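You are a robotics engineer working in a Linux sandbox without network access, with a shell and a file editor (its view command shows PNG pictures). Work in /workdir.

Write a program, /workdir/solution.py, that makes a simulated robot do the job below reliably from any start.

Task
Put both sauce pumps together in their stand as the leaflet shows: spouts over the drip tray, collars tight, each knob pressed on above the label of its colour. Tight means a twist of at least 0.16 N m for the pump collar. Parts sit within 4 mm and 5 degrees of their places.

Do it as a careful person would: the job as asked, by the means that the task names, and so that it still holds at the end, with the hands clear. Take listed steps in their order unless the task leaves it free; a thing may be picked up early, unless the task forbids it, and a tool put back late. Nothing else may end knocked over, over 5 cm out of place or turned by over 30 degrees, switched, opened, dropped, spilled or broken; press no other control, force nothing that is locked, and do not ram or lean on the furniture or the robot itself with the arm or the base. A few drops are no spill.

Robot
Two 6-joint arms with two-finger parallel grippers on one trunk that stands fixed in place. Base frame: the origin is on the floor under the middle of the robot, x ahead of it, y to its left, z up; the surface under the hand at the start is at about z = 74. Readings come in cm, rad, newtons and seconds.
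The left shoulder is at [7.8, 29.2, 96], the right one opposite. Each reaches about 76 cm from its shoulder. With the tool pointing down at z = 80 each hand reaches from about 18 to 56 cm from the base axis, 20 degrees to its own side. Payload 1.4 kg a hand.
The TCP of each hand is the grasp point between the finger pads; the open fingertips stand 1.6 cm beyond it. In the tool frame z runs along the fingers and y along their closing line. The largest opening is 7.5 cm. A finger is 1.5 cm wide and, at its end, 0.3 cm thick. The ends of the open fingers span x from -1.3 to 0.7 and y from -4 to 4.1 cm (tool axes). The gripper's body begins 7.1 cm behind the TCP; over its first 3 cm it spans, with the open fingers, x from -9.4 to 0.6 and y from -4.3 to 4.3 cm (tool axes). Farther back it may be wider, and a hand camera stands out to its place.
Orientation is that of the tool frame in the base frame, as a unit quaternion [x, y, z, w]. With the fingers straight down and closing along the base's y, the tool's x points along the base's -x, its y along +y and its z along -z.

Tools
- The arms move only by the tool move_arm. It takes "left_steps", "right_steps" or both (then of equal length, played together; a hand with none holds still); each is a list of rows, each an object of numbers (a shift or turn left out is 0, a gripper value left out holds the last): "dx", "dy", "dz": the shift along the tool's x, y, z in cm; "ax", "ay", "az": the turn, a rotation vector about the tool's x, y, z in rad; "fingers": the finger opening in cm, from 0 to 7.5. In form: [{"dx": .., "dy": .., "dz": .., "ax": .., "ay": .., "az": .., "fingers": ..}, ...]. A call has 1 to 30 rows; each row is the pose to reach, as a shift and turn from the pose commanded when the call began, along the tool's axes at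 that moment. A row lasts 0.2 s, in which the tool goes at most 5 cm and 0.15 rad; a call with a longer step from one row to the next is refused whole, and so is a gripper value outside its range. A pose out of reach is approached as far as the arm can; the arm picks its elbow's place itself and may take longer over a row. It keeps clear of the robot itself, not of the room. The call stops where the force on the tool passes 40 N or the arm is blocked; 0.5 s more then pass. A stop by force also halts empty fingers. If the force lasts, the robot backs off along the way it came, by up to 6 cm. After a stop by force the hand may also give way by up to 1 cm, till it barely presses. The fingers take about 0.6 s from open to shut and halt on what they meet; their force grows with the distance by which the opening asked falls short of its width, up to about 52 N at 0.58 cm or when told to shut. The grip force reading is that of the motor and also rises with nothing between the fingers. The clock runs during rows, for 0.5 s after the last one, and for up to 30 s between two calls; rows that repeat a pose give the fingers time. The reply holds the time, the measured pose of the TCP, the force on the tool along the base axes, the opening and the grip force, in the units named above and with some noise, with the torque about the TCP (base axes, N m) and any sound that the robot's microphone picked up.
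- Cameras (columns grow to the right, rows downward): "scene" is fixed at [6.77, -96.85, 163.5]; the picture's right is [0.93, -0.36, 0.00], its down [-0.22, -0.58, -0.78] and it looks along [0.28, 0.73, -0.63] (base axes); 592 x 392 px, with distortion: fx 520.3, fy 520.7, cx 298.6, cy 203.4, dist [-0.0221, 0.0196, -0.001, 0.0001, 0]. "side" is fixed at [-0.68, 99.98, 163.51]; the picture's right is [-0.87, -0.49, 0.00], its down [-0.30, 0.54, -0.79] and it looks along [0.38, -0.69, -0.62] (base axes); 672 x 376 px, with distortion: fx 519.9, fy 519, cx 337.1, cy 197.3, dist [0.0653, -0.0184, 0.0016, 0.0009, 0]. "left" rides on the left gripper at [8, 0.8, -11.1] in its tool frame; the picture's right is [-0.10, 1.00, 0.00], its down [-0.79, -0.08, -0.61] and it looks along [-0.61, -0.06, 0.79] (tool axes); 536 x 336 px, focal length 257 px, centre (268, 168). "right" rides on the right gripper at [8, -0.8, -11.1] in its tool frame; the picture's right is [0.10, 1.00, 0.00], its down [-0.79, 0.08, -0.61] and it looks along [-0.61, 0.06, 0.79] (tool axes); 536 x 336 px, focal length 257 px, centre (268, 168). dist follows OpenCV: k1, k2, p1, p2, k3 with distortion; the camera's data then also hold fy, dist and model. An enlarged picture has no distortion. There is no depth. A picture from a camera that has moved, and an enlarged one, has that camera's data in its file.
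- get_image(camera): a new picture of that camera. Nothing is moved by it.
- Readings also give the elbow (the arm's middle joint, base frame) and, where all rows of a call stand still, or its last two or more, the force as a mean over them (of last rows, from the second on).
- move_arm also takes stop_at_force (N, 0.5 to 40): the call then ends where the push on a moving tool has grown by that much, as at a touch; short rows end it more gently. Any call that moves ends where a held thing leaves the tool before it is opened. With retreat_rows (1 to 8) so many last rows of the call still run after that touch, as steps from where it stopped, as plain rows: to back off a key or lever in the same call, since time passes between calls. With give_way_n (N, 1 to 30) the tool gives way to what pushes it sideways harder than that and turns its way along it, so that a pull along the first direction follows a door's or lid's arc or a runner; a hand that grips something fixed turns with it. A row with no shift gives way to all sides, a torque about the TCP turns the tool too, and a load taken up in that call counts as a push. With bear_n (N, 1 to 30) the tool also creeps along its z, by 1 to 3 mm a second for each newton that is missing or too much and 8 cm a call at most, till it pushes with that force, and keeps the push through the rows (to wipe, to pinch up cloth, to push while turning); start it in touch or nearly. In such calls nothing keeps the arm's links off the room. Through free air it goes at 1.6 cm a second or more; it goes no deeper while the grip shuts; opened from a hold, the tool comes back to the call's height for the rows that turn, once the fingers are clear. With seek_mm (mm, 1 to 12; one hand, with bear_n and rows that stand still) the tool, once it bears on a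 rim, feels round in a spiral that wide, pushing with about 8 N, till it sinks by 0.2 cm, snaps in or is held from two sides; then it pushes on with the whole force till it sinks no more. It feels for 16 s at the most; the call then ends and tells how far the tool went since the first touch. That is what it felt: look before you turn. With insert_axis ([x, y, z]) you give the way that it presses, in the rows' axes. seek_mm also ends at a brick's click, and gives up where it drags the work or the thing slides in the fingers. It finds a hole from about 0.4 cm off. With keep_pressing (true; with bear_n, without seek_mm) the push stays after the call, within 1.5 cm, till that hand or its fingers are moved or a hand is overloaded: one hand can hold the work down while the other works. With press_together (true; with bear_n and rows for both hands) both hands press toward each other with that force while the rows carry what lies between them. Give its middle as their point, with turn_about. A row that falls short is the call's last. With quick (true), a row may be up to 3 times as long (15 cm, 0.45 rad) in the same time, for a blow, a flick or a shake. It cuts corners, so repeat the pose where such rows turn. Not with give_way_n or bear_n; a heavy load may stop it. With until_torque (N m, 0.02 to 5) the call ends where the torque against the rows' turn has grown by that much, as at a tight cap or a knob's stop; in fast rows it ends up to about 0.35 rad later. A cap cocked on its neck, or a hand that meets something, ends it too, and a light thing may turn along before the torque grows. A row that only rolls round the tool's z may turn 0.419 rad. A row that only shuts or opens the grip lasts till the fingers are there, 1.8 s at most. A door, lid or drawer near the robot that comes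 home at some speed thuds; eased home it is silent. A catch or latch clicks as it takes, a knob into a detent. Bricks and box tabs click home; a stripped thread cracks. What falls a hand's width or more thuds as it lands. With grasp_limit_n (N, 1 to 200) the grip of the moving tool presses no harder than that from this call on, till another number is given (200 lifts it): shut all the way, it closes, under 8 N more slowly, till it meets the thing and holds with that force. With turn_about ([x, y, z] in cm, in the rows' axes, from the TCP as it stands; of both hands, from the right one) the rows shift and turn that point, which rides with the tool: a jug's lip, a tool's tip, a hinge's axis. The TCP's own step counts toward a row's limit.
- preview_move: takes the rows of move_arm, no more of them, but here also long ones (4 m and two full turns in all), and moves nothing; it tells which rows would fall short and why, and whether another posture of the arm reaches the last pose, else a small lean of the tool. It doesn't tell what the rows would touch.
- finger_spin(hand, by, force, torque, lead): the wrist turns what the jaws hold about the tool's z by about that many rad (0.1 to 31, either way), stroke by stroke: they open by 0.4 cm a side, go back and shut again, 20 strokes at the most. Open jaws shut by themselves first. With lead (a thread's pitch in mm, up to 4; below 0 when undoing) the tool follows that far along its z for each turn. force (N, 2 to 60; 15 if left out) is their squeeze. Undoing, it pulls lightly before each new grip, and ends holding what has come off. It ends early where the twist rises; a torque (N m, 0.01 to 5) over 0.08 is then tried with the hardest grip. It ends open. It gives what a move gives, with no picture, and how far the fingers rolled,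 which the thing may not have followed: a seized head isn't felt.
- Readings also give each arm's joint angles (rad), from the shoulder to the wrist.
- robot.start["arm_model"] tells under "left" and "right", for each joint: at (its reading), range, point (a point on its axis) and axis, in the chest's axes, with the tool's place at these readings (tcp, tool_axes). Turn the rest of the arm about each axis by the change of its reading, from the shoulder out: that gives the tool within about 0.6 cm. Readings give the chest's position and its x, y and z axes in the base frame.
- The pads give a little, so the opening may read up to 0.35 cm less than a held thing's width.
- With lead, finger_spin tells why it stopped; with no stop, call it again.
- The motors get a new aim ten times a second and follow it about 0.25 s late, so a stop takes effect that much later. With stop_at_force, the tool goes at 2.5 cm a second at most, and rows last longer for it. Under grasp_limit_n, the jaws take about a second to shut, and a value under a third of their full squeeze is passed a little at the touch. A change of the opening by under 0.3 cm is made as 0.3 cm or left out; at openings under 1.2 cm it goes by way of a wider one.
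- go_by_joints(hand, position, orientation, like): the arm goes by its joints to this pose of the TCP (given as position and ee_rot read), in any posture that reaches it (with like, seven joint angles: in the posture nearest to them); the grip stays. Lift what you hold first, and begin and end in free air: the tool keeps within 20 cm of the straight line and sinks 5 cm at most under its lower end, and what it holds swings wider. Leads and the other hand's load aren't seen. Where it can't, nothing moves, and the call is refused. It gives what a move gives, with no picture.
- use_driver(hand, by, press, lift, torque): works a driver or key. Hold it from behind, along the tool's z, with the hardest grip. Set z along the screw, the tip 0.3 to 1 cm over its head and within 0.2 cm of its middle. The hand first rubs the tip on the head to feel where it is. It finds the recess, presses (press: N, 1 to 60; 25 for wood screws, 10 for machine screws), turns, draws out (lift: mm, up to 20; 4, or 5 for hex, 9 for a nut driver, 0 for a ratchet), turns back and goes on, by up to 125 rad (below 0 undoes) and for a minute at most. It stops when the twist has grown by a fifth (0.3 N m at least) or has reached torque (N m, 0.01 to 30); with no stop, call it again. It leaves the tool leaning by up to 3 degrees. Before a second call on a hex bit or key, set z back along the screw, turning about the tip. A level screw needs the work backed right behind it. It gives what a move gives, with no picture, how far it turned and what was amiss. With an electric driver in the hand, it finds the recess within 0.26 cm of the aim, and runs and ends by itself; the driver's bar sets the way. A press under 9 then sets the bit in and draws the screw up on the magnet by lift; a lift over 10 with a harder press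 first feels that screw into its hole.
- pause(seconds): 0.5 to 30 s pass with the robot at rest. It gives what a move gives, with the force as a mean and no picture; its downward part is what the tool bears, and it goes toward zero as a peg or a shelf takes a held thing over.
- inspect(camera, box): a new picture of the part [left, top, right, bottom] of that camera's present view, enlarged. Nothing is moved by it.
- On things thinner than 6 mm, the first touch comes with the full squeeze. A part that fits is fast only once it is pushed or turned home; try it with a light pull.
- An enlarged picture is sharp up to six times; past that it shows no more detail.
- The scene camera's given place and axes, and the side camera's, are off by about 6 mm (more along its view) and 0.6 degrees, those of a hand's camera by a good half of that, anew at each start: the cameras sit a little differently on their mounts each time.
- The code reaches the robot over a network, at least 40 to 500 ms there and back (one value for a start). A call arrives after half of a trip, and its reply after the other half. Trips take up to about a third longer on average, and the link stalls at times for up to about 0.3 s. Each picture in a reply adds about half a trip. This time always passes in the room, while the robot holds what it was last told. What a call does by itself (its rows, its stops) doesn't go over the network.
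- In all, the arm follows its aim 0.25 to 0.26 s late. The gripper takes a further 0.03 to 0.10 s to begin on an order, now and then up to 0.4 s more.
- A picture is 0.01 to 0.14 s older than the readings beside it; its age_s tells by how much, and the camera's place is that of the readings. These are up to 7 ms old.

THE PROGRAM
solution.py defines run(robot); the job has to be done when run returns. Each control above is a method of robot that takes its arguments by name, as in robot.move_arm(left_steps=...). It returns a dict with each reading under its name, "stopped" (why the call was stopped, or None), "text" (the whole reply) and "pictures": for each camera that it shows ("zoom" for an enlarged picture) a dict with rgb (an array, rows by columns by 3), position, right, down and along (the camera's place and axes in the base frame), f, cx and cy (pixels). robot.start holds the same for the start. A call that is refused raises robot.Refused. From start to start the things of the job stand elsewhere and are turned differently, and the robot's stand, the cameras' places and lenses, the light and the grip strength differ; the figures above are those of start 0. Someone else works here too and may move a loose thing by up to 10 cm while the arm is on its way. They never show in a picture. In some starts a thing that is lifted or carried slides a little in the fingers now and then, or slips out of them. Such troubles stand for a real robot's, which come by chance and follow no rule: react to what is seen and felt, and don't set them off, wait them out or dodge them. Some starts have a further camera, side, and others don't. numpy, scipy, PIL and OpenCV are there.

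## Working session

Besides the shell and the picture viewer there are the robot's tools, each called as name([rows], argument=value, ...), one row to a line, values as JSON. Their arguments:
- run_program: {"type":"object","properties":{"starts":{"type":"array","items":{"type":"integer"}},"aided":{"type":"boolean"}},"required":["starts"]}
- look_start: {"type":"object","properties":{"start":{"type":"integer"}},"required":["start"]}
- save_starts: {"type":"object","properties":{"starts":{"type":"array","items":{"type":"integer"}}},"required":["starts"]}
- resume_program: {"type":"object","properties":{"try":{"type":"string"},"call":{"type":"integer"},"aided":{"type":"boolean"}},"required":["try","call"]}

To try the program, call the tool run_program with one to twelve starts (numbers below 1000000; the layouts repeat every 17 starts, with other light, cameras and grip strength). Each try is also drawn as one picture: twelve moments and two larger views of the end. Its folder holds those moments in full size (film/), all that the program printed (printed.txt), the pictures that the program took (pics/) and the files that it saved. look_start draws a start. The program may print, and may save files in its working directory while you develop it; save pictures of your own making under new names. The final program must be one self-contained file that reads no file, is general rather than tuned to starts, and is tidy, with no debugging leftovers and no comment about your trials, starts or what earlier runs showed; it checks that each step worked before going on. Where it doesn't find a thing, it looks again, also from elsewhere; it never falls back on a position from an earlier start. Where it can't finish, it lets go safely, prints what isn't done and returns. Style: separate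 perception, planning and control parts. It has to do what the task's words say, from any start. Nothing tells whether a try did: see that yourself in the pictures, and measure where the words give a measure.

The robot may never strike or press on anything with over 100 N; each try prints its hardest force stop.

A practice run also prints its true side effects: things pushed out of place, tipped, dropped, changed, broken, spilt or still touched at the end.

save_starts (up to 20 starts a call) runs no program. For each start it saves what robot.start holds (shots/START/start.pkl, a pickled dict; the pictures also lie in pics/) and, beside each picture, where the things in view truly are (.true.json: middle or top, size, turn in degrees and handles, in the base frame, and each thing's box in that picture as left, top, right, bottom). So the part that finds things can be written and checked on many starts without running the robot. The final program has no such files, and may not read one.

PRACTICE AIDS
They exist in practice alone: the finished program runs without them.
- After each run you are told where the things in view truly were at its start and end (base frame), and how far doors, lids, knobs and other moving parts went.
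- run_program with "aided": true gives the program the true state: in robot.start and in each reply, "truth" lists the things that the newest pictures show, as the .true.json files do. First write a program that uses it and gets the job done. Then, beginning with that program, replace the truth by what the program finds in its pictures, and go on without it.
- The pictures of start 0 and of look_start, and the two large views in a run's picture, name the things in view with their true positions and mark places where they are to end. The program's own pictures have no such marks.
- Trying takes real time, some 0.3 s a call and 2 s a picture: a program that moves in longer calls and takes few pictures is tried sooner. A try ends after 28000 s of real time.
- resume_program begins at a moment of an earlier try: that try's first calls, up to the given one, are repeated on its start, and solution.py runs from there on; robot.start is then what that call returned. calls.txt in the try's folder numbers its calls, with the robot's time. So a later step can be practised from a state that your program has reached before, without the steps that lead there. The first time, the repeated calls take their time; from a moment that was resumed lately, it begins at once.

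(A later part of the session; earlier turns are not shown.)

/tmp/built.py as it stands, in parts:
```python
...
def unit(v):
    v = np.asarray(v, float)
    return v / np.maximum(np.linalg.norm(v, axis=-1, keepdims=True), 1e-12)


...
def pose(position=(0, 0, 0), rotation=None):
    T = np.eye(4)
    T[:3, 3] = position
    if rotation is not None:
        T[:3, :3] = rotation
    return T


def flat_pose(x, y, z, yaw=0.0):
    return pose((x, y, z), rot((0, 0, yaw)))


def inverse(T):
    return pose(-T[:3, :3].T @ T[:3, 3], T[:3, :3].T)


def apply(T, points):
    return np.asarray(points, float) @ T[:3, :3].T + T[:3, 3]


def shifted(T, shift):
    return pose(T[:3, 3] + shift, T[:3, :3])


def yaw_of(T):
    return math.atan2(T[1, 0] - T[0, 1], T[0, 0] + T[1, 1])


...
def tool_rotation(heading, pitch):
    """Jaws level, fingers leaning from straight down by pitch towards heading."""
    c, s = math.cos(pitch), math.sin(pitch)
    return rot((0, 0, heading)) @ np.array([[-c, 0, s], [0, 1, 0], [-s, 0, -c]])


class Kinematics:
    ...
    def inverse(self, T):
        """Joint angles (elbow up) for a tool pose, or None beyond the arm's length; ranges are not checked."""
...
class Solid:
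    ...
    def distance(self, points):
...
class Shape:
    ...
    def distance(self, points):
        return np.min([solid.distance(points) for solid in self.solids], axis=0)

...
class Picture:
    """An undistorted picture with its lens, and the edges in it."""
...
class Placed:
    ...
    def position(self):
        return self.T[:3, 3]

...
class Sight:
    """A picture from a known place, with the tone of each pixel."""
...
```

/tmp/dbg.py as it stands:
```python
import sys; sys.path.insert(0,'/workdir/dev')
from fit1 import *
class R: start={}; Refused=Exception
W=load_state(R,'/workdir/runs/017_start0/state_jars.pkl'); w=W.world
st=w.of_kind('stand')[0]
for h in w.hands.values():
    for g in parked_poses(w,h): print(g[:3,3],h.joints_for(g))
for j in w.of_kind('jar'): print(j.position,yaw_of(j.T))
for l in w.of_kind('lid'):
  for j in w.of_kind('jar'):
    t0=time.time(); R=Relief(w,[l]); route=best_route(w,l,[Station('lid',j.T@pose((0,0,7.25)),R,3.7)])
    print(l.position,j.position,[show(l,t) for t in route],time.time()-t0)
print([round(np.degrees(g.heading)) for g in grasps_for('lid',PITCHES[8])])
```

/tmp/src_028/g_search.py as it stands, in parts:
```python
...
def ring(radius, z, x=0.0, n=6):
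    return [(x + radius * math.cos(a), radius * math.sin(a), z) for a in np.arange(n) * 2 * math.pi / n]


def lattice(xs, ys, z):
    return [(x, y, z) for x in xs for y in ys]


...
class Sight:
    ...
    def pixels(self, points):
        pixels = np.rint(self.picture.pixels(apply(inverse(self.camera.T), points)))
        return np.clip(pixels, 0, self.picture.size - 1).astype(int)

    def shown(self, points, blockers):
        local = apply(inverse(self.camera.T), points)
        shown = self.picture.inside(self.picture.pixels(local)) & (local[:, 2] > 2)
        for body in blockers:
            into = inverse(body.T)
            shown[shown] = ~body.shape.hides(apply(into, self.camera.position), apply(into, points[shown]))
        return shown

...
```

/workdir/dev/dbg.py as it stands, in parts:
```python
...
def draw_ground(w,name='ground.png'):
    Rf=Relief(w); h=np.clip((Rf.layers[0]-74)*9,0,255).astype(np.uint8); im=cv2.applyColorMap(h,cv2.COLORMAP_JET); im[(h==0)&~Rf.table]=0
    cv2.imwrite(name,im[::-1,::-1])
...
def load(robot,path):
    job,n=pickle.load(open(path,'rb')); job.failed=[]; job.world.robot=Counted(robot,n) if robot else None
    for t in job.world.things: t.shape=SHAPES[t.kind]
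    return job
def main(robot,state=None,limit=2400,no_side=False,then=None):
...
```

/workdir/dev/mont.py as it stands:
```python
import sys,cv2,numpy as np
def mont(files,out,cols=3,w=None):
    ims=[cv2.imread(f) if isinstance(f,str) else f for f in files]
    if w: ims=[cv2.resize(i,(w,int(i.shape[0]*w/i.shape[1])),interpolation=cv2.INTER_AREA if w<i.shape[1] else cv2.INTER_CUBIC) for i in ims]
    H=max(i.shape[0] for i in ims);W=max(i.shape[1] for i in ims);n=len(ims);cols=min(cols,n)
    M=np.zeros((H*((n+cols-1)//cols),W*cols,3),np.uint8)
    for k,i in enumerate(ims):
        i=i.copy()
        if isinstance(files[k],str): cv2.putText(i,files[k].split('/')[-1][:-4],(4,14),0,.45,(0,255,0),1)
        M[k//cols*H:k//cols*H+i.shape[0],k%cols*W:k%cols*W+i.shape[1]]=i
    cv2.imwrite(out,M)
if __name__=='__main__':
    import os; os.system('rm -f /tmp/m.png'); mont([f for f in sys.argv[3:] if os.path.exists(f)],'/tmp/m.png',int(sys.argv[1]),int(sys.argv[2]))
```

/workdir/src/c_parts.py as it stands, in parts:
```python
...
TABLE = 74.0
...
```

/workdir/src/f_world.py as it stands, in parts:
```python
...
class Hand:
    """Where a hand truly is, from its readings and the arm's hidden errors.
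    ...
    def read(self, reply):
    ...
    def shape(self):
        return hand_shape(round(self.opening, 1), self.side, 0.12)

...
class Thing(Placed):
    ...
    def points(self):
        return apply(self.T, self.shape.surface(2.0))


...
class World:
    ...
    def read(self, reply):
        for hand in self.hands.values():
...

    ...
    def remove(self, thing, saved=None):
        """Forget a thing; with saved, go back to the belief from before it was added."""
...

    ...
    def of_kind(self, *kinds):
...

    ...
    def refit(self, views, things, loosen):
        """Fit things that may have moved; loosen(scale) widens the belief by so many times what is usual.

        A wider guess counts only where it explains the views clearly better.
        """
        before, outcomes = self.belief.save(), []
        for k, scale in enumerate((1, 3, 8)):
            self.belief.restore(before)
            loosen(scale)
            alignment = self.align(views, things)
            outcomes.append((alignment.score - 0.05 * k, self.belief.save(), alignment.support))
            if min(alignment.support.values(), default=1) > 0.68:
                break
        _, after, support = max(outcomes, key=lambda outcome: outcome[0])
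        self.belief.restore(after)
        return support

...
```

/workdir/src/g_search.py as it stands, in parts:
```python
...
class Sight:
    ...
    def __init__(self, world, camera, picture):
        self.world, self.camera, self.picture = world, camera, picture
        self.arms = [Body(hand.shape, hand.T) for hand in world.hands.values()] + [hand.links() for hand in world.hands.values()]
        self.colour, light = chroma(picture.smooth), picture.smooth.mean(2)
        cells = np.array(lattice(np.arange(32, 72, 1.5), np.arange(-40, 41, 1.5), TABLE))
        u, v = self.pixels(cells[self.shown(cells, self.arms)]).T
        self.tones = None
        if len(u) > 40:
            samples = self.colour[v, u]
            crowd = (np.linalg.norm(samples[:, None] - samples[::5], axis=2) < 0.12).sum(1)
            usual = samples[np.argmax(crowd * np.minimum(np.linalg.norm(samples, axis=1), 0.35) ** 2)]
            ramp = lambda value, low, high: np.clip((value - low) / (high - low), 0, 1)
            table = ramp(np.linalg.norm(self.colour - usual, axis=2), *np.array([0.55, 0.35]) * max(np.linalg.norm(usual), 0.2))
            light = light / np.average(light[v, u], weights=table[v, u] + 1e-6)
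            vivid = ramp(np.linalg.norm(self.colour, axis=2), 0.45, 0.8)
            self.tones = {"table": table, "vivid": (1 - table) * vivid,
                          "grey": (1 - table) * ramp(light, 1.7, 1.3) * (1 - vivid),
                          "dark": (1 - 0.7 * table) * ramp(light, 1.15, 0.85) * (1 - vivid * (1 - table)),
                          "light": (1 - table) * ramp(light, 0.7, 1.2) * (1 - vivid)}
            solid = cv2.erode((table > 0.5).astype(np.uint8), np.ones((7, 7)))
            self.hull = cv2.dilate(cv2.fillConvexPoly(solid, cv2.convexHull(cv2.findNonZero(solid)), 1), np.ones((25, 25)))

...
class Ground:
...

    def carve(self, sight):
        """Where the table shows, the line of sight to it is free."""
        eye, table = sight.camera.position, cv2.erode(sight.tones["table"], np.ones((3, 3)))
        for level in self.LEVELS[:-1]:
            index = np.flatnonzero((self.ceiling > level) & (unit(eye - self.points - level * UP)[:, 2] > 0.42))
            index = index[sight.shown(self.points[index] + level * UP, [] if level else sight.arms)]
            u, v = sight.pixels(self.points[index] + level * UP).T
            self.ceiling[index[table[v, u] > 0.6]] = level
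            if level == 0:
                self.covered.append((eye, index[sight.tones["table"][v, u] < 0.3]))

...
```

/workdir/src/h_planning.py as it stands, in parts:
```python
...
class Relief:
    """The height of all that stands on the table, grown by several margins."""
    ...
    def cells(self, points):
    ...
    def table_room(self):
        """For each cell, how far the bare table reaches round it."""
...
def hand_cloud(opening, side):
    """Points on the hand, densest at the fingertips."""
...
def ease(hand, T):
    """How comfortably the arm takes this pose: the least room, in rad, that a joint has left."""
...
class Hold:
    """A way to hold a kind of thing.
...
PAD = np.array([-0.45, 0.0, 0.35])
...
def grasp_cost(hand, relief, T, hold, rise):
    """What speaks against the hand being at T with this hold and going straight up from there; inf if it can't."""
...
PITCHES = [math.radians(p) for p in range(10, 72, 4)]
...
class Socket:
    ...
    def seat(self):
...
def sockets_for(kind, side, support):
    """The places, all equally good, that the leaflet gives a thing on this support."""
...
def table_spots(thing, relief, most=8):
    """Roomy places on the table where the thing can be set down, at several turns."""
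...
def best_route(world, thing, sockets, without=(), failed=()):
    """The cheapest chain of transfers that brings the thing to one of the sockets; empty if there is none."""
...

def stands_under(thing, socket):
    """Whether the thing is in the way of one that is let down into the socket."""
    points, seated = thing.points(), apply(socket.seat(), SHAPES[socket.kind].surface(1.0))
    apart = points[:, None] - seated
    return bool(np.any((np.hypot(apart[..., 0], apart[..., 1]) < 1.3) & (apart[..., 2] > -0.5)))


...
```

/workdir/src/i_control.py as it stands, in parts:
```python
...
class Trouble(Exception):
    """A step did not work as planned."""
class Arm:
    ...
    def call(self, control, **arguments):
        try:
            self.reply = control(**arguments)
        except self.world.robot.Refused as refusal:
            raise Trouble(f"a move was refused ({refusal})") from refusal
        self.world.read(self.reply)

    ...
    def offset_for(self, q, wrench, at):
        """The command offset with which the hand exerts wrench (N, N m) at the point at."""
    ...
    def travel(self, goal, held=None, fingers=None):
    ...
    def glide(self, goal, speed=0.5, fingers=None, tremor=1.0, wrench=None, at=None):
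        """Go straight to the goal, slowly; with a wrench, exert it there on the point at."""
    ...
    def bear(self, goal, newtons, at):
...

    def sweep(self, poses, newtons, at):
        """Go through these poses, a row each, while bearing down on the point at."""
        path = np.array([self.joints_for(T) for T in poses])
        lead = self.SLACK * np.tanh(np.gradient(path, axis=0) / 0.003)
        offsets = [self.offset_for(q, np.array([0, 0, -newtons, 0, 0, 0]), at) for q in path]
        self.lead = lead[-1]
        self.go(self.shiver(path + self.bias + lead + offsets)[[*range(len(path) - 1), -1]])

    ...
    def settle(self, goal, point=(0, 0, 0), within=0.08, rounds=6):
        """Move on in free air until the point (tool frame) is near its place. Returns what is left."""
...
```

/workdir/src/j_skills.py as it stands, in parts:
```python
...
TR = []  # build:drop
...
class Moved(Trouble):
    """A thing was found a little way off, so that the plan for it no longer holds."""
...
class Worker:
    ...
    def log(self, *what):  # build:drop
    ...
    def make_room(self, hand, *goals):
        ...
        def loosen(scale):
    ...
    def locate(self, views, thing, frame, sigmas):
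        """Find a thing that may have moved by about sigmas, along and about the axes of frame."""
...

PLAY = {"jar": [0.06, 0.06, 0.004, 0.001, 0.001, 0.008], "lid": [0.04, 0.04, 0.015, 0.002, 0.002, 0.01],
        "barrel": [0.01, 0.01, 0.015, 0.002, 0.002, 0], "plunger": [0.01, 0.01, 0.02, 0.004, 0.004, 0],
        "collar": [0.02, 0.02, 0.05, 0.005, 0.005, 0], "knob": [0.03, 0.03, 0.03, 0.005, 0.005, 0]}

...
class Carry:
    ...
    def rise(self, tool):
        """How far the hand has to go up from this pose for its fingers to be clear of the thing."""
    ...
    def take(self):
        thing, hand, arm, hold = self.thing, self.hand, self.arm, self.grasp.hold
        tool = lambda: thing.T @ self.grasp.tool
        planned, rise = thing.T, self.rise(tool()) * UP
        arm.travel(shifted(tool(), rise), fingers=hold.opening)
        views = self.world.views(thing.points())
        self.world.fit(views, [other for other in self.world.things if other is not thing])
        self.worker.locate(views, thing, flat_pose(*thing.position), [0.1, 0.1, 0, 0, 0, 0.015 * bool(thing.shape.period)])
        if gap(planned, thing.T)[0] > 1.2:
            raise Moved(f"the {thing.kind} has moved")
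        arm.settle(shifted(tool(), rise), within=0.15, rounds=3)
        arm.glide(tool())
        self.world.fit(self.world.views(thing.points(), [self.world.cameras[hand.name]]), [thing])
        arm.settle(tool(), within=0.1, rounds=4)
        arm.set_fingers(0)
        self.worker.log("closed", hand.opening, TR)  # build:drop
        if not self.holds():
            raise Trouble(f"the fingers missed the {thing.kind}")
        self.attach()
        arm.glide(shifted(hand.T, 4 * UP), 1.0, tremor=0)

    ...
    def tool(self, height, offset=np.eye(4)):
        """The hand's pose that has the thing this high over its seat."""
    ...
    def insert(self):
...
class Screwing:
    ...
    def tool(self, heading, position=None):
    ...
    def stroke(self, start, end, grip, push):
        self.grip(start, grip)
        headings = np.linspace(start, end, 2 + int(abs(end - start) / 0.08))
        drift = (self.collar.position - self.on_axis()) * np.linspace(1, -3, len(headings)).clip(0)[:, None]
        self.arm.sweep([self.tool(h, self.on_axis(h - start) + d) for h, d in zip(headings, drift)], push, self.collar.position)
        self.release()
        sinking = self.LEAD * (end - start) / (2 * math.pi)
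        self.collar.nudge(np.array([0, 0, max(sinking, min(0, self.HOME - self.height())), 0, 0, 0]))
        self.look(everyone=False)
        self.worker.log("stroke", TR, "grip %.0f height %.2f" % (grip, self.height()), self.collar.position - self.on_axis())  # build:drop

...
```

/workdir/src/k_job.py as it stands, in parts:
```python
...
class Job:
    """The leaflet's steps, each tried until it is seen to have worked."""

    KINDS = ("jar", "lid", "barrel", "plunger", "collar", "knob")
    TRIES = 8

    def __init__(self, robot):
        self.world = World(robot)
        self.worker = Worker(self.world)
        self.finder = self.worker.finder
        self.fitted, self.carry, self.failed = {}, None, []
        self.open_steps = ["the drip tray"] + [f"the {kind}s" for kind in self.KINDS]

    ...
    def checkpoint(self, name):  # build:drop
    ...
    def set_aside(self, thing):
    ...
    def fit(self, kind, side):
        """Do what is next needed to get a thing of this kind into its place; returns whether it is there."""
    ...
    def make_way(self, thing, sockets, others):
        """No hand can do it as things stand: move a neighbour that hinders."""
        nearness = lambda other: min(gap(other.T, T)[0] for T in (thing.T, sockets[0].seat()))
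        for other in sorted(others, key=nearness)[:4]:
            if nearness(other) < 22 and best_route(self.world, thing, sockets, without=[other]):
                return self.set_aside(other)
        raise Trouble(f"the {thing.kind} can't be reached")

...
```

```bash
cd /workdir; grep -A45 "MOVE jar" runs/031_start63/log.txt | cut -c1-130 | head -48; ls runs/031_start*/*.pkl; grep -hE "MOVE|TROUBLE|OFF|SHORT|STOP" runs/031_start{4,6,10}/log.txt | cut -c1-150
```

```text
[67] MOVE jar [67. 12. 74.] 164 tilt 0 cost 3.3 left p 50 h -16 0 to [61.  1. 74.] 180 t50
[72]      v54 scrile s0.82 u2.1  barr66/71 lid95/84 stan88/92 tray81
[72]      v55 scrile s0.74 u1.5  jar73/62/86
[72]      truth jar [-0.11  0.11 -0.01] tilt 0 0
[75]      v56 le s0.87 u3.7  jar87
[79]    closed 0.24 [2.5, 1.5, 1.4, 0.5]
[84]      v57 scrile s0.91 u1.9  stan88/96/84
[84]      v58 scrile s0.73 u3.2  jar81/65/79
[84]      truth jar [-0.03  0.11 -0.05] tilt 3 4
[84]    in hand [-0.1  -0.03  0.1 ] [-1.16  0.13  1.04]
[88]      v59 scrile s0.79 u2.5  stan84/91/35
[88]      v60 scrile s0.59 u3.5  jar66/51/68
[88]      v61 scrile s0.64 u3.2  jar66/64/62
[88]      v62 scrile s0.66 u1.9  jar81/69/46
[88]      truth jar [-0.1   0.05 -0.04] tilt 1 1
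[88]    in hand [-0.02 -0.1  -0.03] [-1.84 -0.04  1.19]
[94]    lined up [5.6, 4.0, 3.4, 2.7, 2.8, 0.9, 0.7] [-0.05 -0.05  5.71] [0.55 0.6  0.76]
[95]    down [-0.09  0.22  5.13] 0.8
[96]    down [-0.23  0.1   4.74] 0.8
[97]    bear [ 0.37 -0.35  3.7 ]
[98]    down [-0.19  0.27  2.22] 2.0
[99]    down [-0.09  0.05  0.58] 2.0
[100]    down [-0.23  0.01  0.13] 0.7846048208185834
[107]      v63 scrile s0.92 u2.2  stan87/95/93
[107]      v64 scrile s0.86 u1.2  jar86/85/87
[107]      truth jar [-0.11  0.05 -0.  ] tilt 0 0
[107]    released [ 0.08 -0.11 -0.01] [-0.12 -0.11 -0.56]
[107] SAVED jar1
runs/031_start10/state_0040_explored.pkl
runs/031_start10/state_0078_tray0.pkl
runs/031_start10/state_0120_jar1.pkl
runs/031_start10/state_0161_jar-1.pkl
runs/031_start4/poor_0132_1.pkl
runs/031_start4/state_0039_explored.pkl
runs/031_start4/state_0074_tray0.pkl
runs/031_start4/state_0110_jar1.pkl
runs/031_start4/state_0151_jar-1.pkl
runs/031_start6/state_0041_explored.pkl
runs/031_start6/state_0100_tray0.pkl
runs/031_start6/state_0141_jar-1.pkl
runs/031_start6/state_0181_jar1.pkl
runs/031_start63/state_0038_explored.pkl
runs/031_start63/state_0067_tray0.pkl
runs/031_start63/state_0107_jar1.pkl
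[39] MOVE tray [43.  1. 74.] 7 tilt 0 cost 2.8 left p 34 h 7 0 to [52.  2. 74.] 0 t29
[74] MOVE jar [65. 18. 74.] 84 tilt 0 cost 4.1 left p 50 h -6 -90 to [61.  7. 74.] 0 t59
[110] MOVE jar [ 61. -15.  74.] 7 tilt 0 cost 2.7 right p 50 h 7 0 to [61. -3. 74.] 0 t96
[41] MOVE barrel [47. -8. 74.] 0 tilt 0 cost 2.2 right p 38 h 30 0 to [ 39. -28.  74.] 0 t33
[67] MOVE tray [ 39. -12.  74.] 168 tilt 0 cost 2.7 right p 34 h -12 0 to [ 52. -14.  74.] 180 t54
[100] MOVE jar [ 62. -33.  74.] 78 tilt 0 cost 4.4 right p 46 h -12 90 to [ 61. -19.  74.] 180 t78
[141] MOVE jar [63.  7. 74.] 31 tilt 0 cost 3.8 right p 54 h 31 0 to [61. -8. 74.] 0 t116
[40] MOVE tray [42.  5. 74.] 4 tilt 0 cost 2.7 left p 34 h 4 0 to [53.  7. 74.] 0 t27
[78] MOVE jar [56. 23. 74.] 80 tilt 0 cost 3.8 left p 38 h 80 0 to [62. 12. 74.] 0 t56
[120] MOVE jar [ 63. -11.  74.] 91 tilt 0 cost 4.8 right p 58 h 1 90 to [62.  1. 74.] 180 t94
```

```bash
cd /workdir; python3 - <<'EOF'
def sub(path, old, new):
    s=open(path).read(); assert s.count(old)==1, (path, old[:60]); open(path,'w').write(s.replace(old,new))
F='src/f_world.py'
sub(F,"""        A wider guess counts only where it explains the views clearly better.""",
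"""        A wider guess doubts the arms too, and counts only where it explains the views clearly better.""")
sub(F,"""            loosen(scale)
            alignment""","""            loosen(scale)
            for hand in self.hands.values():
                self.belief.loosen(hand, (scale - 1) * np.concatenate([0.02 * Hand.SIGMAS[:24], 0.5 * Hand.PLAY]))
            alignment""")
EOF
cat > /tmp/t.py <<'EOF'
import sys; sys.path.insert(0,'/workdir/dev')
from dbg import *
for path in ['runs/031_start4/state_0074_tray0.pkl','runs/031_start6/state_0181_jar1.pkl','runs/031_start10/state_0161_jar-1.pkl']:
    job=load(None,path); w=job.world
    for lid in w.of_kind('lid'):
        t=time.time(); r=best_route(w,lid,sockets_for('lid',1,job.fitted.get(('jar',1))) if ('jar',1) in job.fitted else [s.socket for s in table_spots(lid,Relief(w))[:5]])
        hand=w.hands['left' if lid.position[1]>0 else 'right']; b=hand.kinematics.base
        d=lambda p:round(float(np.hypot(*(apply(lid.T,p)-b)[:2])),1)
        print(path[5:16],lid.position,round(np.degrees(yaw_of(lid.T))),'route',[round(x.cost,1) for x in r],'dist centre',d((0,0,0)),'neck',d((1.2,0,0)),'spout root',d((-3.4,0,0)),'tip',d((-8.8,0,0)),'corners',[d((x,y,0)) for x in(-5.7,5.7) for y in(-4.7,4.7)],'t%.1f'%(time.time()-t))
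    draw_ground(w,'/tmp/g%s.png'%path.split('start')[1].split('/')[0])
hand=w.hands['right']; b=hand.kinematics.base
cloud=hand_cloud(0.0,-1)
for roll in (0,45,70,90):
  for z in (1.1,2.0,4.0):
    out=[]
    for p in range(45,90,5):
        Rm=tool_rotation(0,np.radians(p))@rot((0,0,np.radians(roll)))
        low=(cloud@Rm.T)[:,2].min(); tip=Rm@np.array([-.2,0,1.6])
        best=0
        for r in np.arange(55,85,.5):
            T=pose(b*[1,1,0]+[r,0,TABLE+z]-tip,Rm)
            if ease(hand,T)>0.02: best=r
        far=cloud[cloud[:,2]<-3]
        out.append('p%d r%.1f clr%.1f'%(p,best,(far@Rm.T)[:,2].min()-tip[2]+z))
    print('roll',roll,'z',z,' | '.join(out))
EOF
timeout 300 python3 /tmp/t.py; python3 dev/mont.py 3 530 runs/031_start{4,6,10}/pics/000_scene.png /tmp/g4.png /tmp/g6.png /tmp/g10.png
```

```text
031_start4/ [ 76.16 -22.68  73.98] 73 route [] dist centre 70.5 neck 71.0 spout root 69.3 tip 67.6 corners [73.0, 64.1, 77.2, 68.8] t3.3
031_start4/ [65.26 33.86 74.  ] 9 route [np.float64(2.9)] dist centre 59.4 neck 60.6 spout root 56.0 tip 50.6 corners [54.4, 53.4, 65.7, 64.8] t0.4
031_start6/ [ 77.82 -45.97  74.  ] 133 route [] dist centre 73.6 neck 72.6 spout root 76.4 tip 81.0 corners [80.9, 76.0, 71.8, 66.2] t0.2
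031_start6/ [57.47 21.76 74.  ] 179 route [np.float64(2.5), np.float64(2.8)] dist centre 52.1 neck 50.9 spout root 55.5 tip 60.8 corners [57.3, 58.6, 46.0, 47.5] t3.2
031_start10 [ 68.39 -29.04  74.  ] 122 route [np.float64(3.1), np.float64(2.8)] dist centre 62.4 neck 61.8 spout root 64.2 tip 67.4 corners [69.4, 61.7, 63.9, 55.5] t3.5
031_start10 [77.55 39.36 74.  ] 170 route [] dist centre 72.2 neck 71.0 spout root 75.4 tip 80.6 corners [79.1, 76.4, 68.5, 65.4] t0.2
roll 0 z 1.1 p45 r68.5 clr2.7 | p50 r70.5 clr1.4 | p55 r72.0 clr0.1 | p60 r73.5 clr-1.5 | p65 r74.5 clr-2.9 | p70 r75.5 clr-4.4 | p75 r76.0 clr-5.8 | p80 r76.5 clr-7.2 | p85 r76.5 clr-8.5
roll 0 z 2.0 p45 r68.5 clr3.6 | p50 r70.5 clr2.3 | p55 r72.0 clr1.0 | p60 r73.5 clr-0.6 | p65 r74.5 clr-2.0 | p70 r75.5 clr-3.5 | p75 r76.0 clr-4.9 | p80 r76.5 clr-6.3 | p85 r77.0 clr-7.6
roll 0 z 4.0 p45 r68.5 clr5.6 | p50 r70.0 clr4.3 | p55 r72.0 clr3.0 | p60 r73.5 clr1.4 | p65 r74.5 clr-0.0 | p70 r76.0 clr-1.5 | p75 r76.5 clr-2.9 | p80 r77.0 clr-4.3 | p85 r77.5 clr-5.6
roll 45 z 1.1 p45 r69.5 clr3.7 | p50 r71.0 clr2.8 | p55 r72.5 clr1.6 | p60 r73.5 clr0.4 | p65 r75.0 clr-0.9 | p70 r75.5 clr-2.3 | p75 r76.0 clr-3.7 | p80 r76.5 clr-5.0 | p85 r76.0 clr-6.3
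roll 45 z 2.0 p45 r69.5 clr4.6 | p50 r71.0 clr3.7 | p55 r72.5 clr2.5 | p60 r74.0 clr1.3 | p65 r75.0 clr-0.0 | p70 r75.5 clr-1.4 | p75 r76.0 clr-2.8 | p80 r76.5 clr-4.1 | p85 r76.5 clr-5.4
roll 45 z 4.0 p45 r69.0 clr6.6 | p50 r71.0 clr5.7 | p55 r72.5 clr4.5 | p60 r74.0 clr3.3 | p65 r75.0 clr2.0 | p70 r76.0 clr0.6 | p75 r76.5 clr-0.8 | p80 r77.0 clr-2.1 | p85 r77.0 clr-3.4
roll 70 z 1.1 p45 r70.5 clr3.6 | p50 r72.0 clr2.9 | p55 r73.0 clr2.1 | p60 r74.5 clr1.2 | p65 r75.0 clr0.4 | p70 r75.5 clr-0.5 | p75 r76.0 clr-1.3 | p80 r76.0 clr-2.2 | p85 r76.0 clr-3.1
roll 70 z 2.0 p45 r70.5 clr4.5 | p50 r72.0 clr3.8 | p55 r73.0 clr3.0 | p60 r74.5 clr2.1 | p65 r75.5 clr1.3 | p70 r76.0 clr0.4 | p75 r76.5 clr-0.4 | p80 r76.5 clr-1.3 | p85 r76.0 clr-2.2
roll 70 z 4.0 p45 r70.5 clr6.5 | p50 r72.0 clr5.8 | p55 r73.5 clr5.0 | p60 r74.5 clr4.1 | p65 r75.5 clr3.3 | p70 r76.0 clr2.4 | p75 r76.5 clr1.6 | p80 r77.0 clr0.7 | p85 r76.5 clr-0.2
roll 90 z 1.1 p45 r71.0 clr3.7 | p50 r72.5 clr3.0 | p55 r74.0 clr2.1 | p60 r75.0 clr1.2 | p65 r75.5 clr0.4 | p70 r76.0 clr-0.5 | p75 r76.0 clr-1.3 | p80 r76.0 clr-2.1 | p85 r75.5 clr-2.9
roll 90 z 2.0 p45 r71.5 clr4.6 | p50 r72.5 clr3.9 | p55 r74.0 clr3.0 | p60 r75.0 clr2.1 | p65 r75.5 clr1.3 | p70 r76.0 clr0.4 | p75 r76.5 clr-0.4 | p80 r76.0 clr-1.2 | p85 r75.5 clr-2.0
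roll 90 z 4.0 p45 r71.5 clr6.6 | p50 r73.0 clr5.9 | p55 r74.0 clr5.0 | p60 r75.0 clr4.1 | p65 r76.0 clr3.3 | p70 r76.5 clr2.4 | p75 r76.5 clr1.6 | p80 r76.5 clr0.8 | p85 r76.5 clr-0.0
```

View /tmp/m.png

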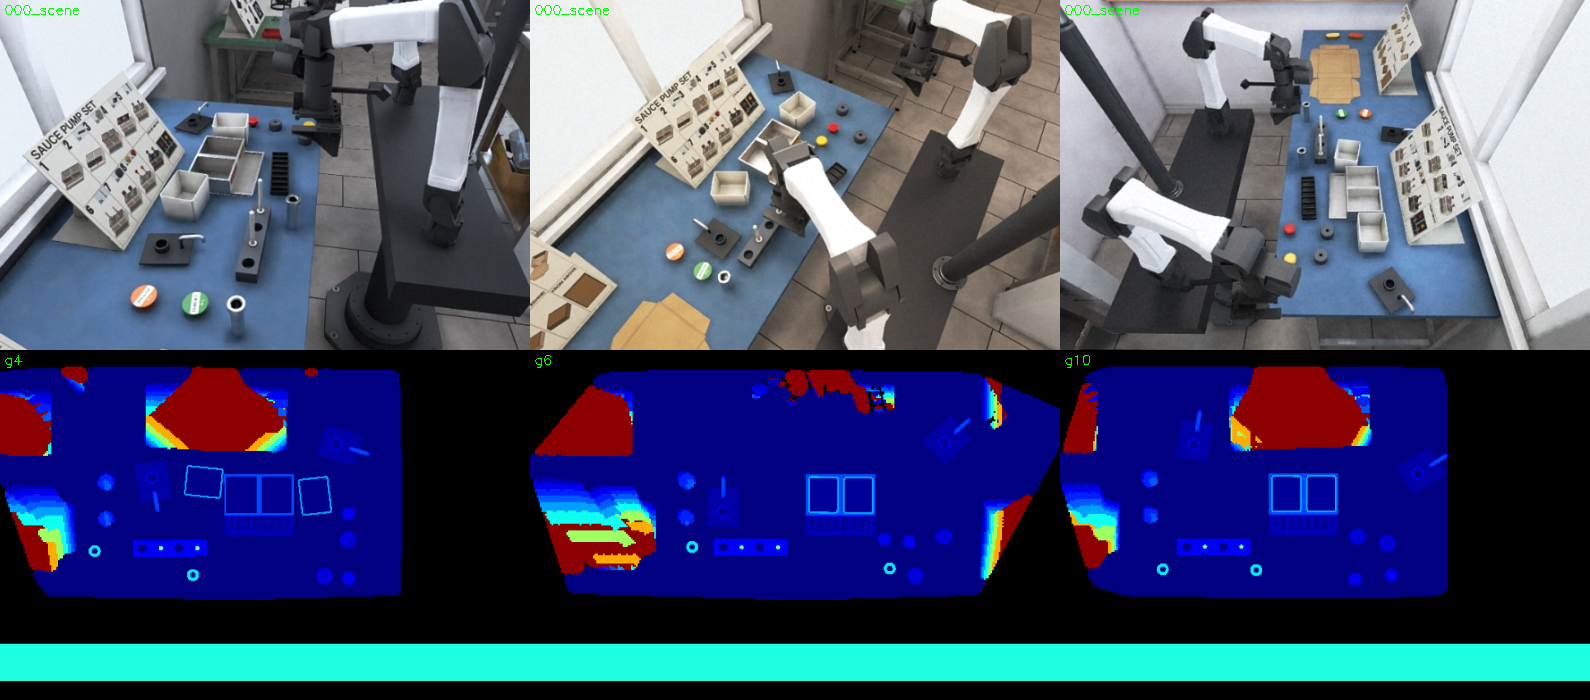

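```bash
cd /workdir; ls runs/031_start6/pics | grep png | head -50 | tr '\n' ' '; cat > /tmp/t.py <<'EOF'
import sys,glob,json; sys.path.insert(0,'/workdir/dev')
from dbg import *
job=load(None,'runs/031_start6/state_0041_explored.pkl'); w=job.world
ims=[]
for p in sorted(glob.glob('runs/031_start6/pics/*zoom*.png'))[:40]:
    d=json.load(open(p[:-4]+'.json')); d=d.get('camera',d) if isinstance(d.get('camera'),dict) else d
    if int(p.split('/')[-1][:3])>41: break
    d['rgb']=cv2.imread(p)[...,::-1]; pic=Picture(d)
    if pic.f>1100 or (pic.f>300 and pic.stated[2,3]<130): continue
    class C: T=pic.stated; position=pic.stated[:3,3]
    s=Sight.__new__(Sight); hands=w.hands; w.hands={}; s=Sight(w,C,pic); w.hands=hands
    if s.tones:
        im=pic.rgb[...,::-1].copy(); im[s.tones['table']>.6]=(im[s.tones['table']>.6]*.5+(0,120,0)).astype(np.uint8)
        cv2.imwrite('/tmp/s_%s'%p.split('/')[-1],im); ims.append('/tmp/s_%s'%p.split('/')[-1])
os.system('python3 dev/mont.py 4 400 '+' '.join(ims))
EOF
timeout 300 python3 /tmp/t.py
```

```text
000_left.png 000_right.png 000_scene.png 000_side.png 001_zoom.png 002_zoom.png 006_zoom.png 007_zoom.png 008_zoom.png 009_zoom.png 010_zoom.png 011_zoom.png 012_zoom.png 013_zoom.png 015_zoom.png 016_zoom.png 017_zoom.png 018_zoom.png 019_zoom.png 020_zoom.png 021_zoom.png 022_zoom.png 023_zoom.png 024_zoom.png 025_zoom.png 026_zoom.png 027_zoom.png 030_zoom.png 033_zoom.png 035_zoom.png 038_zoom.png 040_zoom.png 043_zoom.png 045_zoom.png 048_zoom.png 051_zoom.png 052_zoom.png 053_zoom.png 054_zoom.png 058_zoom.png 064_zoom.png 065_zoom.png 066_zoom.png 067_zoom.png 077_zoom.png 078_zoom.png 079_zoom.png 080_zoom.png 082_zoom.png 083_zoom.png 
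```

View /tmp/m.png

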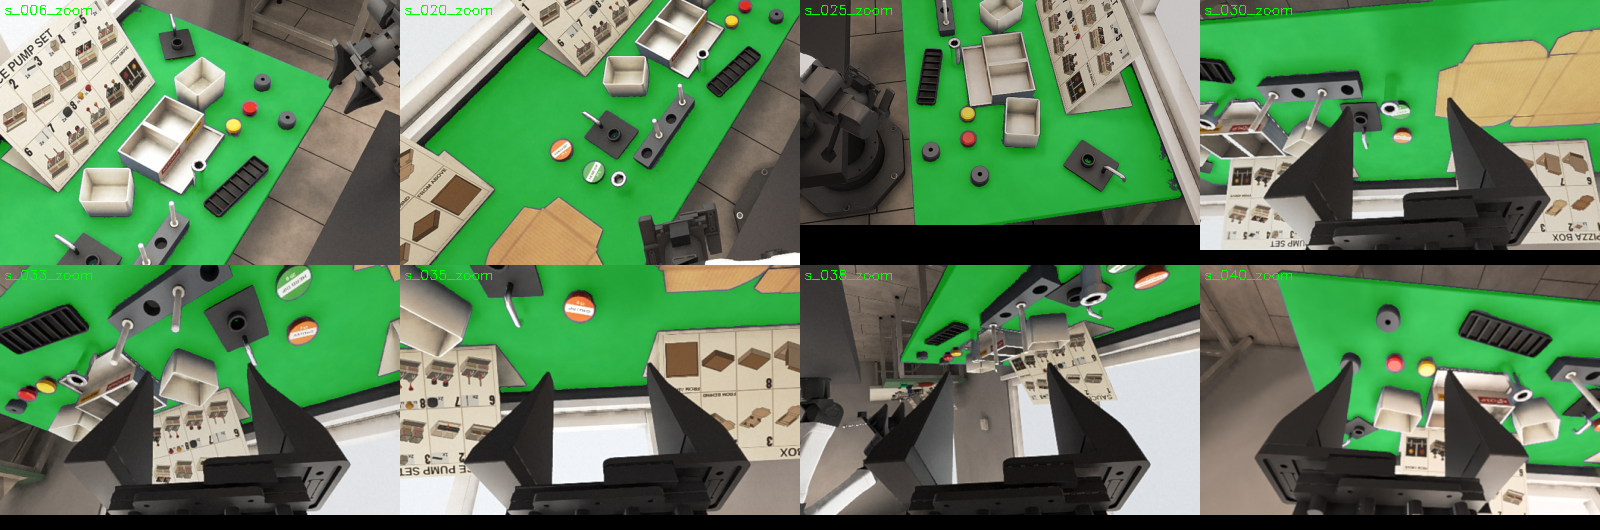

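```bash
cd /workdir; sed -i 's/>41: break/>54: break/; s/if pic.f>1100 or (pic.f>300 and pic.stated\[2,3\]<130): continue/if not(25<int(p.split("\/")[-1][:3])<29 or int(p.split("\/")[-1][:3])>41): continue/' /tmp/t.py; timeout 300 python3 /tmp/t.py; sed -n 22,44p runs/031_start6/calls.txt | cut -c1-110
```

```text
22 17.4 s inspect
23 17.7 s inspect
24 18.3 s inspect
25 18.6 s inspect
26 22.1 s move_arm
27 22.2 s inspect
28 24.8 s move_arm
29 25.0 s inspect
30 27.5 s move_arm
31 27.7 s inspect
32 31.1 s move_arm
33 31.3 s inspect
34 34.8 s move_arm
35 35.0 s inspect
36 37.6 s move_arm
37 37.7 s inspect
38 40.0 s move_arm
39 40.2 s inspect
40 43.5 s move_arm
41 43.6 s inspect
42 51.1 s move_arm
43 51.2 s inspect
44 51.5 s inspect
```

View /tmp/m.png

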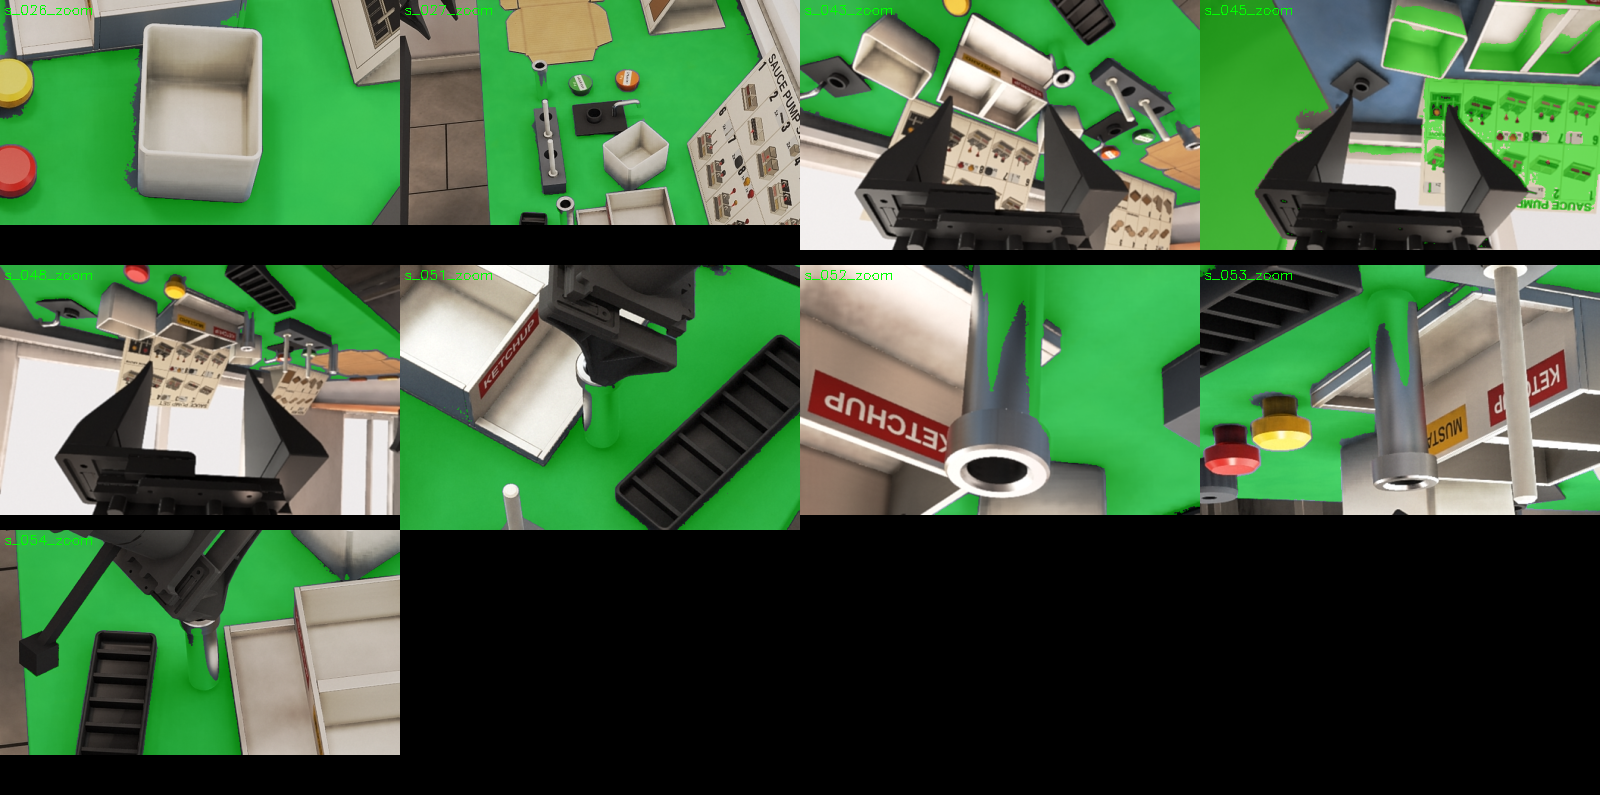

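```bash
cd /workdir; python3 - <<'EOF'
def sub(path, old, new):
    s=open(path).read(); assert s.count(old)==1, (path, old[:60]); open(path,'w').write(s.replace(old,new))
G='src/g_search.py';H='src/h_planning.py'; I='src/i_control.py'; J='src/j_skills.py'; K='src/k_job.py'
sub(G,"""        cells = np.array(lattice(np.arange(32, 72, 1.5), np.arange(-40, 41, 1.5), TABLE))
        u, v = self.pixels(cells[self.shown(cells, self.arms)]).T
""","""        cells = world.ground.table_samples()
        u, v = self.pixels(cells[self.shown(cells, self.arms + world.things)]).T
""")
sub(G,"""    def carve(self, sight):""","""    def table_samples(self):
        \"\"\"Points at which the bare table has been seen or, at first, is to be expected.\"\"\"
        seen = self.points[self.ceiling == 0]
        if len(seen) < 3000:
            return np.array(lattice(np.arange(32, 72, 1.5), np.arange(-40, 41, 1.5), TABLE))
        return seen[::1 + len(seen) // 2000]

    def carve(self, sight):""")
sub(H,"""def stands_under(thing, socket):""",'''class Pull:
    """The shut fingers press on a thing with the pose tool (in its frame) and draw it along the table by shift."""

    SHUT = Hold((0, 0), 0, 0, 0.0)
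    SPOTS = {"lid": lattice((-4.3, -2, 0, 2, 4.3), (-3.3, 3.3), 1.09) + lattice((4.3,), (-1.6, 0, 1.6), 1.09),
             "tray": lattice((0,), (-7.5, -2.5, 2.5, 7.5), 1.48), "collar": ring(1.3, 2.77)}

    def __init__(self, hand, tool, shift):
        self.hand, self.tool, self.shift = hand, tool, shift


def best_pull(world, thing, without=()):
    """The best way to draw a far thing nearer, or None."""
    relief, best = Relief(world, [thing, *without]), (math.inf, None)
    hand = world.hands["left" if thing.position[1] > 0 else "right"]
    away = (thing.position - hand.kinematics.base) * [1, 1, 0]
    if np.linalg.norm(away) < 62:
        return None
    shifts = [(turn, length, -length * rot((0, 0, turn)) @ unit(away)) for turn in (0, 0.4, -0.4, 0.8, -0.8) for length in (9, 6, 3)]
    shifts = [(turn, length, shift) for turn, length, shift in shifts
              if all(relief.table_room()[relief.cells(thing.points() + s * shift)].min() > 0.8 for s in (0.4, 0.7, 1))]
    cloud = hand_cloud(0.0, hand.side)
    spots = sorted(apply(thing.T, Pull.SPOTS.get(thing.kind, np.zeros((0, 3)))), key=lambda spot: spot @ away)
    for spot in spots[:3]:
        for pitch in PITCHES[5:13]:
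            for roll in (0, 0.8, -0.8):
                R = tool_rotation(math.atan2(away[1], away[0]), pitch) @ rot((0, 0, roll))
                tips = cloud[cloud[:, 2] > 1] @ R.T
                T = pose(spot - tips[tips[:, 2].argmin()], R)
                if thing.shape.distance(apply(inverse(thing.T) @ T, cloud[cloud[:, 2] < 0.5])).min() < 0.4:
                    continue
                for turn, length, shift in shifts:
                    cost = 0.5 * abs(roll) + abs(turn) - 0.5 * length * math.cos(turn)
                    for s in (0, 0.5, 1):
                        if cost < best[0]:
                            cost += grasp_cost(hand, relief, shifted(T, s * shift), Pull.SHUT, 4) / 3
                    if cost < best[0]:
                        best = cost, Pull(hand, inverse(thing.T) @ T, shift)
    return best[1]


def stands_under(thing, socket):''')
sub(I,'''    def sweep(self, poses, newtons, at):
        """Go through these poses, a row each, while bearing down on the point at."""''','''    def sweep(self, poses, force):
        """Go through these poses, a row each, while the pads exert this force."""''')
sub(I,"offsets = [self.offset_for(q, np.array([0, 0, -newtons, 0, 0, 0]), at) for q in path]",
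      "offsets = [self.offset_for(q, np.append(force, (0, 0, 0)), apply(T, PAD)) for q, T in zip(path, poses)]")
sub(J,"for h, d in zip(headings, drift)], push, self.collar.position)","for h, d in zip(headings, drift)], -push * UP)")
sub(J,"""        planned, rise = thing.T, self.rise(tool()) * UP
        arm.travel(shifted(tool(), rise), fingers=hold.opening)
        views = self.world.views(thing.points())
        self.world.fit(views, [other for other in self.world.things if other is not thing])
        self.worker.locate(views, thing, flat_pose(*thing.position), [0.1, 0.1, 0, 0, 0, 0.015 * bool(thing.shape.period)])
        if gap(planned, thing.T)[0] > 1.2:
            raise Trouble(f"the {thing.kind} has moved")
        arm.settle(shifted(tool(), rise), within=0.15, rounds=3)
""".replace("raise Trouble","raise Moved"),"""        self.worker.hover(hand, thing, self.grasp.tool, self.rise(tool()), hold.opening)
""")
sub(J,"""

PLAY = {""",'''
    def hover(self, hand, thing, tool, rise, opening):
        """Bring the hand over the pose tool (in the thing's frame), and see that the thing is still there."""
        planned, arm = thing.T, self.arms[hand]
        arm.travel(shifted(thing.T @ tool, rise * UP), fingers=opening)
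        views = self.world.views(thing.points())
        self.world.fit(views, [other for other in self.world.things if other is not thing])
        self.locate(views, thing, flat_pose(*thing.position), [0.1, 0.1, 0, 0, 0, 0.015 * bool(thing.shape.period)])
        if gap(planned, thing.T)[0] > 1.2:
            raise Moved(f"the {thing.kind} has moved")
        arm.settle(shifted(thing.T @ tool, rise * UP), within=0.15, rounds=3)

    def draw_nearer(self, thing, pull):
        """Slide a thing that is too far away to be grasped; it has to be searched for afterwards."""
        hand, arm = pull.hand, self.arms[pull.hand]
        self.make_room(hand, thing.T @ pull.tool)
        self.hover(hand, thing, pull.tool, 3.5, 0.0)
        start = thing.T @ pull.tool
        arm.bear(start, 3, apply(start, PAD))
        self.log("pressed", TR, (inverse(start) @ hand.T)[:3, 3])  # build:drop
        arm.sweep([shifted(start, s * pull.shift) for s in np.linspace(0, 1, 24)], 1.5 * unit(pull.shift) - 3 * UP)
        self.log("pulled", hand.T[:3, 3] - start[:3, 3], pull.shift)  # build:drop
        arm.glide(shifted(hand.T, 4 * UP), 1.0)
        self.world.remove(thing)


PLAY = {''')
sub(K,'''        """No hand can do it as things stand: move a neighbour that hinders."""
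        nearness = lambda other: min(gap(other.T, T)[0] for T in (thing.T, sockets[0].seat()))
        for other in sorted(others, key=nearness)[:4]:
            if nearness(other) < 22 and best_route(self.world, thing, sockets, without=[other]):
                return self.set_aside(other)
''','''        """No hand can do it as things stand: draw the thing nearer, or move a neighbour that hinders."""
        pull = best_pull(self.world, thing)
        if pull is not None:
            return self.worker.draw_nearer(thing, pull)
        nearness = lambda other: min(gap(other.T, T)[0] for T in (thing.T, sockets[0].seat()))
        for other in sorted(others, key=nearness)[:4]:
            if nearness(other) < 25 and (best_route(self.world, thing, sockets, [other]) or best_pull(self.world, thing, [other])):
                return self.set_aside(other)
''')
sub(K,"TRIES = 8","TRIES = 10")
EOF
cat > /tmp/t.py <<'EOF'
import sys; sys.path.insert(0,'/workdir/dev')
from dbg import *
for path in ['runs/031_start4/state_0074_tray0.pkl','runs/031_start6/state_0181_jar1.pkl','runs/031_start10/state_0161_jar-1.pkl']:
    job=load(None,path); w=job.world
    for lid in w.of_kind('lid'):
        t=time.time(); p=best_pull(w,lid,w.of_kind('jar') if 'start4' in path else ())
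        if p: T=lid.T@p.tool; print(path[5:16],lid.position,p.hand.name,T[:3,3],'pitch',np.degrees(np.arccos(-T[2,2])),'yz',T[2,1],p.shift,ease(p.hand,T),time.time()-t)
        else: print(path[5:16],lid.position,None)
EOF
timeout 300 python3 /tmp/t.py
cat > solution.py <<'EOF'
import sys,glob; sys.path.insert(0,'/workdir/dev')
from dbg import *
def run(robot):
    n=int(os.getcwd().split('start')[-1])
    def ck(job,name):
        checkpoint(job,name)
        if ('lid',1) in job.fitted and ('lid',-1) in job.fitted: raise SystemExit
    Job.checkpoint=ck
    main(robot,state=sorted(glob.glob(f'/workdir/runs/031_start{n}/state*'))[-1],limit=600)
EOF
```

```text
031_start4/ [ 76.16 -22.68  73.98] right [ 71.52 -23.9   76.46] pitch 50.00000000000003 yz 0.5495266471711315 [-8.95 -0.93  0.  ] 0.24572601905675504 0.5539734363555908
031_start4/ [65.26 33.86 74.  ] None
031_start6/ [ 77.82 -45.97  74.  ] right [ 72.67 -43.89  76.41] pitch 54.00000000000003 yz 0.5803532685560928 [-8.79  1.95  0.  ] 0.27019397575541304 0.4683191776275635
031_start6/ [57.47 21.76 74.  ] None
031_start10 [ 68.39 -29.04  74.  ] right [ 63.8  -29.31  76.58] pitch 41.999999999999986 yz 6.464018174979222e-17 [-8.34  3.38  0.  ] 0.49774440809752984 0.38210558891296387
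031_start10 [77.55 39.36 74.  ] left [71.83 36.59 76.48] pitch 49.999999999999986 yz 0.549526647171132 [-8.92 -1.17  0.  ] 0.26656145215877325 0.45117783546447754
```

resume_program(try="031_start6", call=181, aided=true)

```text
start 6: the program ran to its end; ended at 647 s after 162 calls; force stops 1, the hardest at 40 N; side effects: none; picture: runs/032_start6/film.png
truly, at the start (base frame, cm): sauce jar middle [63.0, 6.9, 78.0], turned -59.0 degrees; pump lid middle [59.4, 22.0, 76.8], turned 89.0 degrees; pump barrel middle [46.9, -7.7, 79.0], turned 0.0 degrees; pump plunger middle [45.5, 16.2, 81.1], turned -90.0 degrees; sauce jar middle [62.1, -32.7, 78.0], turned -12.0 degrees; pump lid middle [79.6, -46.9, 76.8], turned 44.0 degrees; pump barrel middle [45.5, 31.2, 79.0], turned -56.0 degrees; pump plunger middle [45.5, 5.2, 81.1], turned -90.0 degrees; drip tray middle [38.8, -12.1, 74.9], turned -102.0 degrees; pump collar middle [49.0, -44.7, 75.4], turned -27.0 degrees; red pump knob middle [47.4, -34.3, 75.5], turned 99.0 degrees; pump collar middle [37.2, -36.2, 75.4], turned 68.0 degrees; yellow pump knob middle [48.1, -26.8, 75.5], turned 162.0 degrees; herb dip pot middle [54.5, 32.5, 75.1], turned -80.0 degrees
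truly, at the end (base frame, cm): sauce jar middle [61.4, -8.3, 78.4], turned -90.0 degrees; pump lid middle [59.4, 22.0, 76.8], turned 89.0 degrees; pump barrel middle [39.3, -28.5, 79.0], turned -33.0 degrees; pump plunger middle [45.5, 16.2, 81.1], turned -90.0 degrees; sauce jar middle [61.4, -18.9, 78.4], turned 90.0 degrees; pump lid middle [80.7, -48.3, 76.8], turned 40.0 degrees; pump barrel middle [45.5, 31.2, 79.0], turned -56.0 degrees; pump plunger middle [45.5, 5.2, 81.1], turned -90.0 degrees; drip tray middle [52.4, -13.5, 75.3], turned -90.0 degrees; pump collar middle [49.0, -44.7, 75.4], turned -27.0 degrees; red pump knob middle [47.4, -34.3, 75.5], turned 99.0 degrees; pump collar middle [37.2, -36.2, 75.4], turned 68.0 degrees; yellow pump knob middle [48.1, -26.8, 75.5], turned 162.0 degrees; pizza box right lid wing middle [40.9, 54.7, 74.1], turned to 0.0 degrees (shut 90.0, open 0.0); pizza box lid flap middle [51.5, 43.9, 74.1], turned to 0.0 degrees (shut 90.0, open 0.0); herb dip pot middle [54.5, 32.5, 75.1], turned -80.0 degrees
truly, parts that move: pizza box right lid wing turns from 90 (shut) to 0 (open) degrees: 0 at the start, 0 to 0 on the way, 0 at the end; pizza box lid flap turns from 90 (shut) to 0 (open) degrees: 0 at the start, 0 to 0 on the way, 0 at the end
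228 TROUBLE the arm was stopped on its way
Stopped: the arm was stopped on its way. Not done: the lids, the barrels, the plungers, the collars, the knobs.
```

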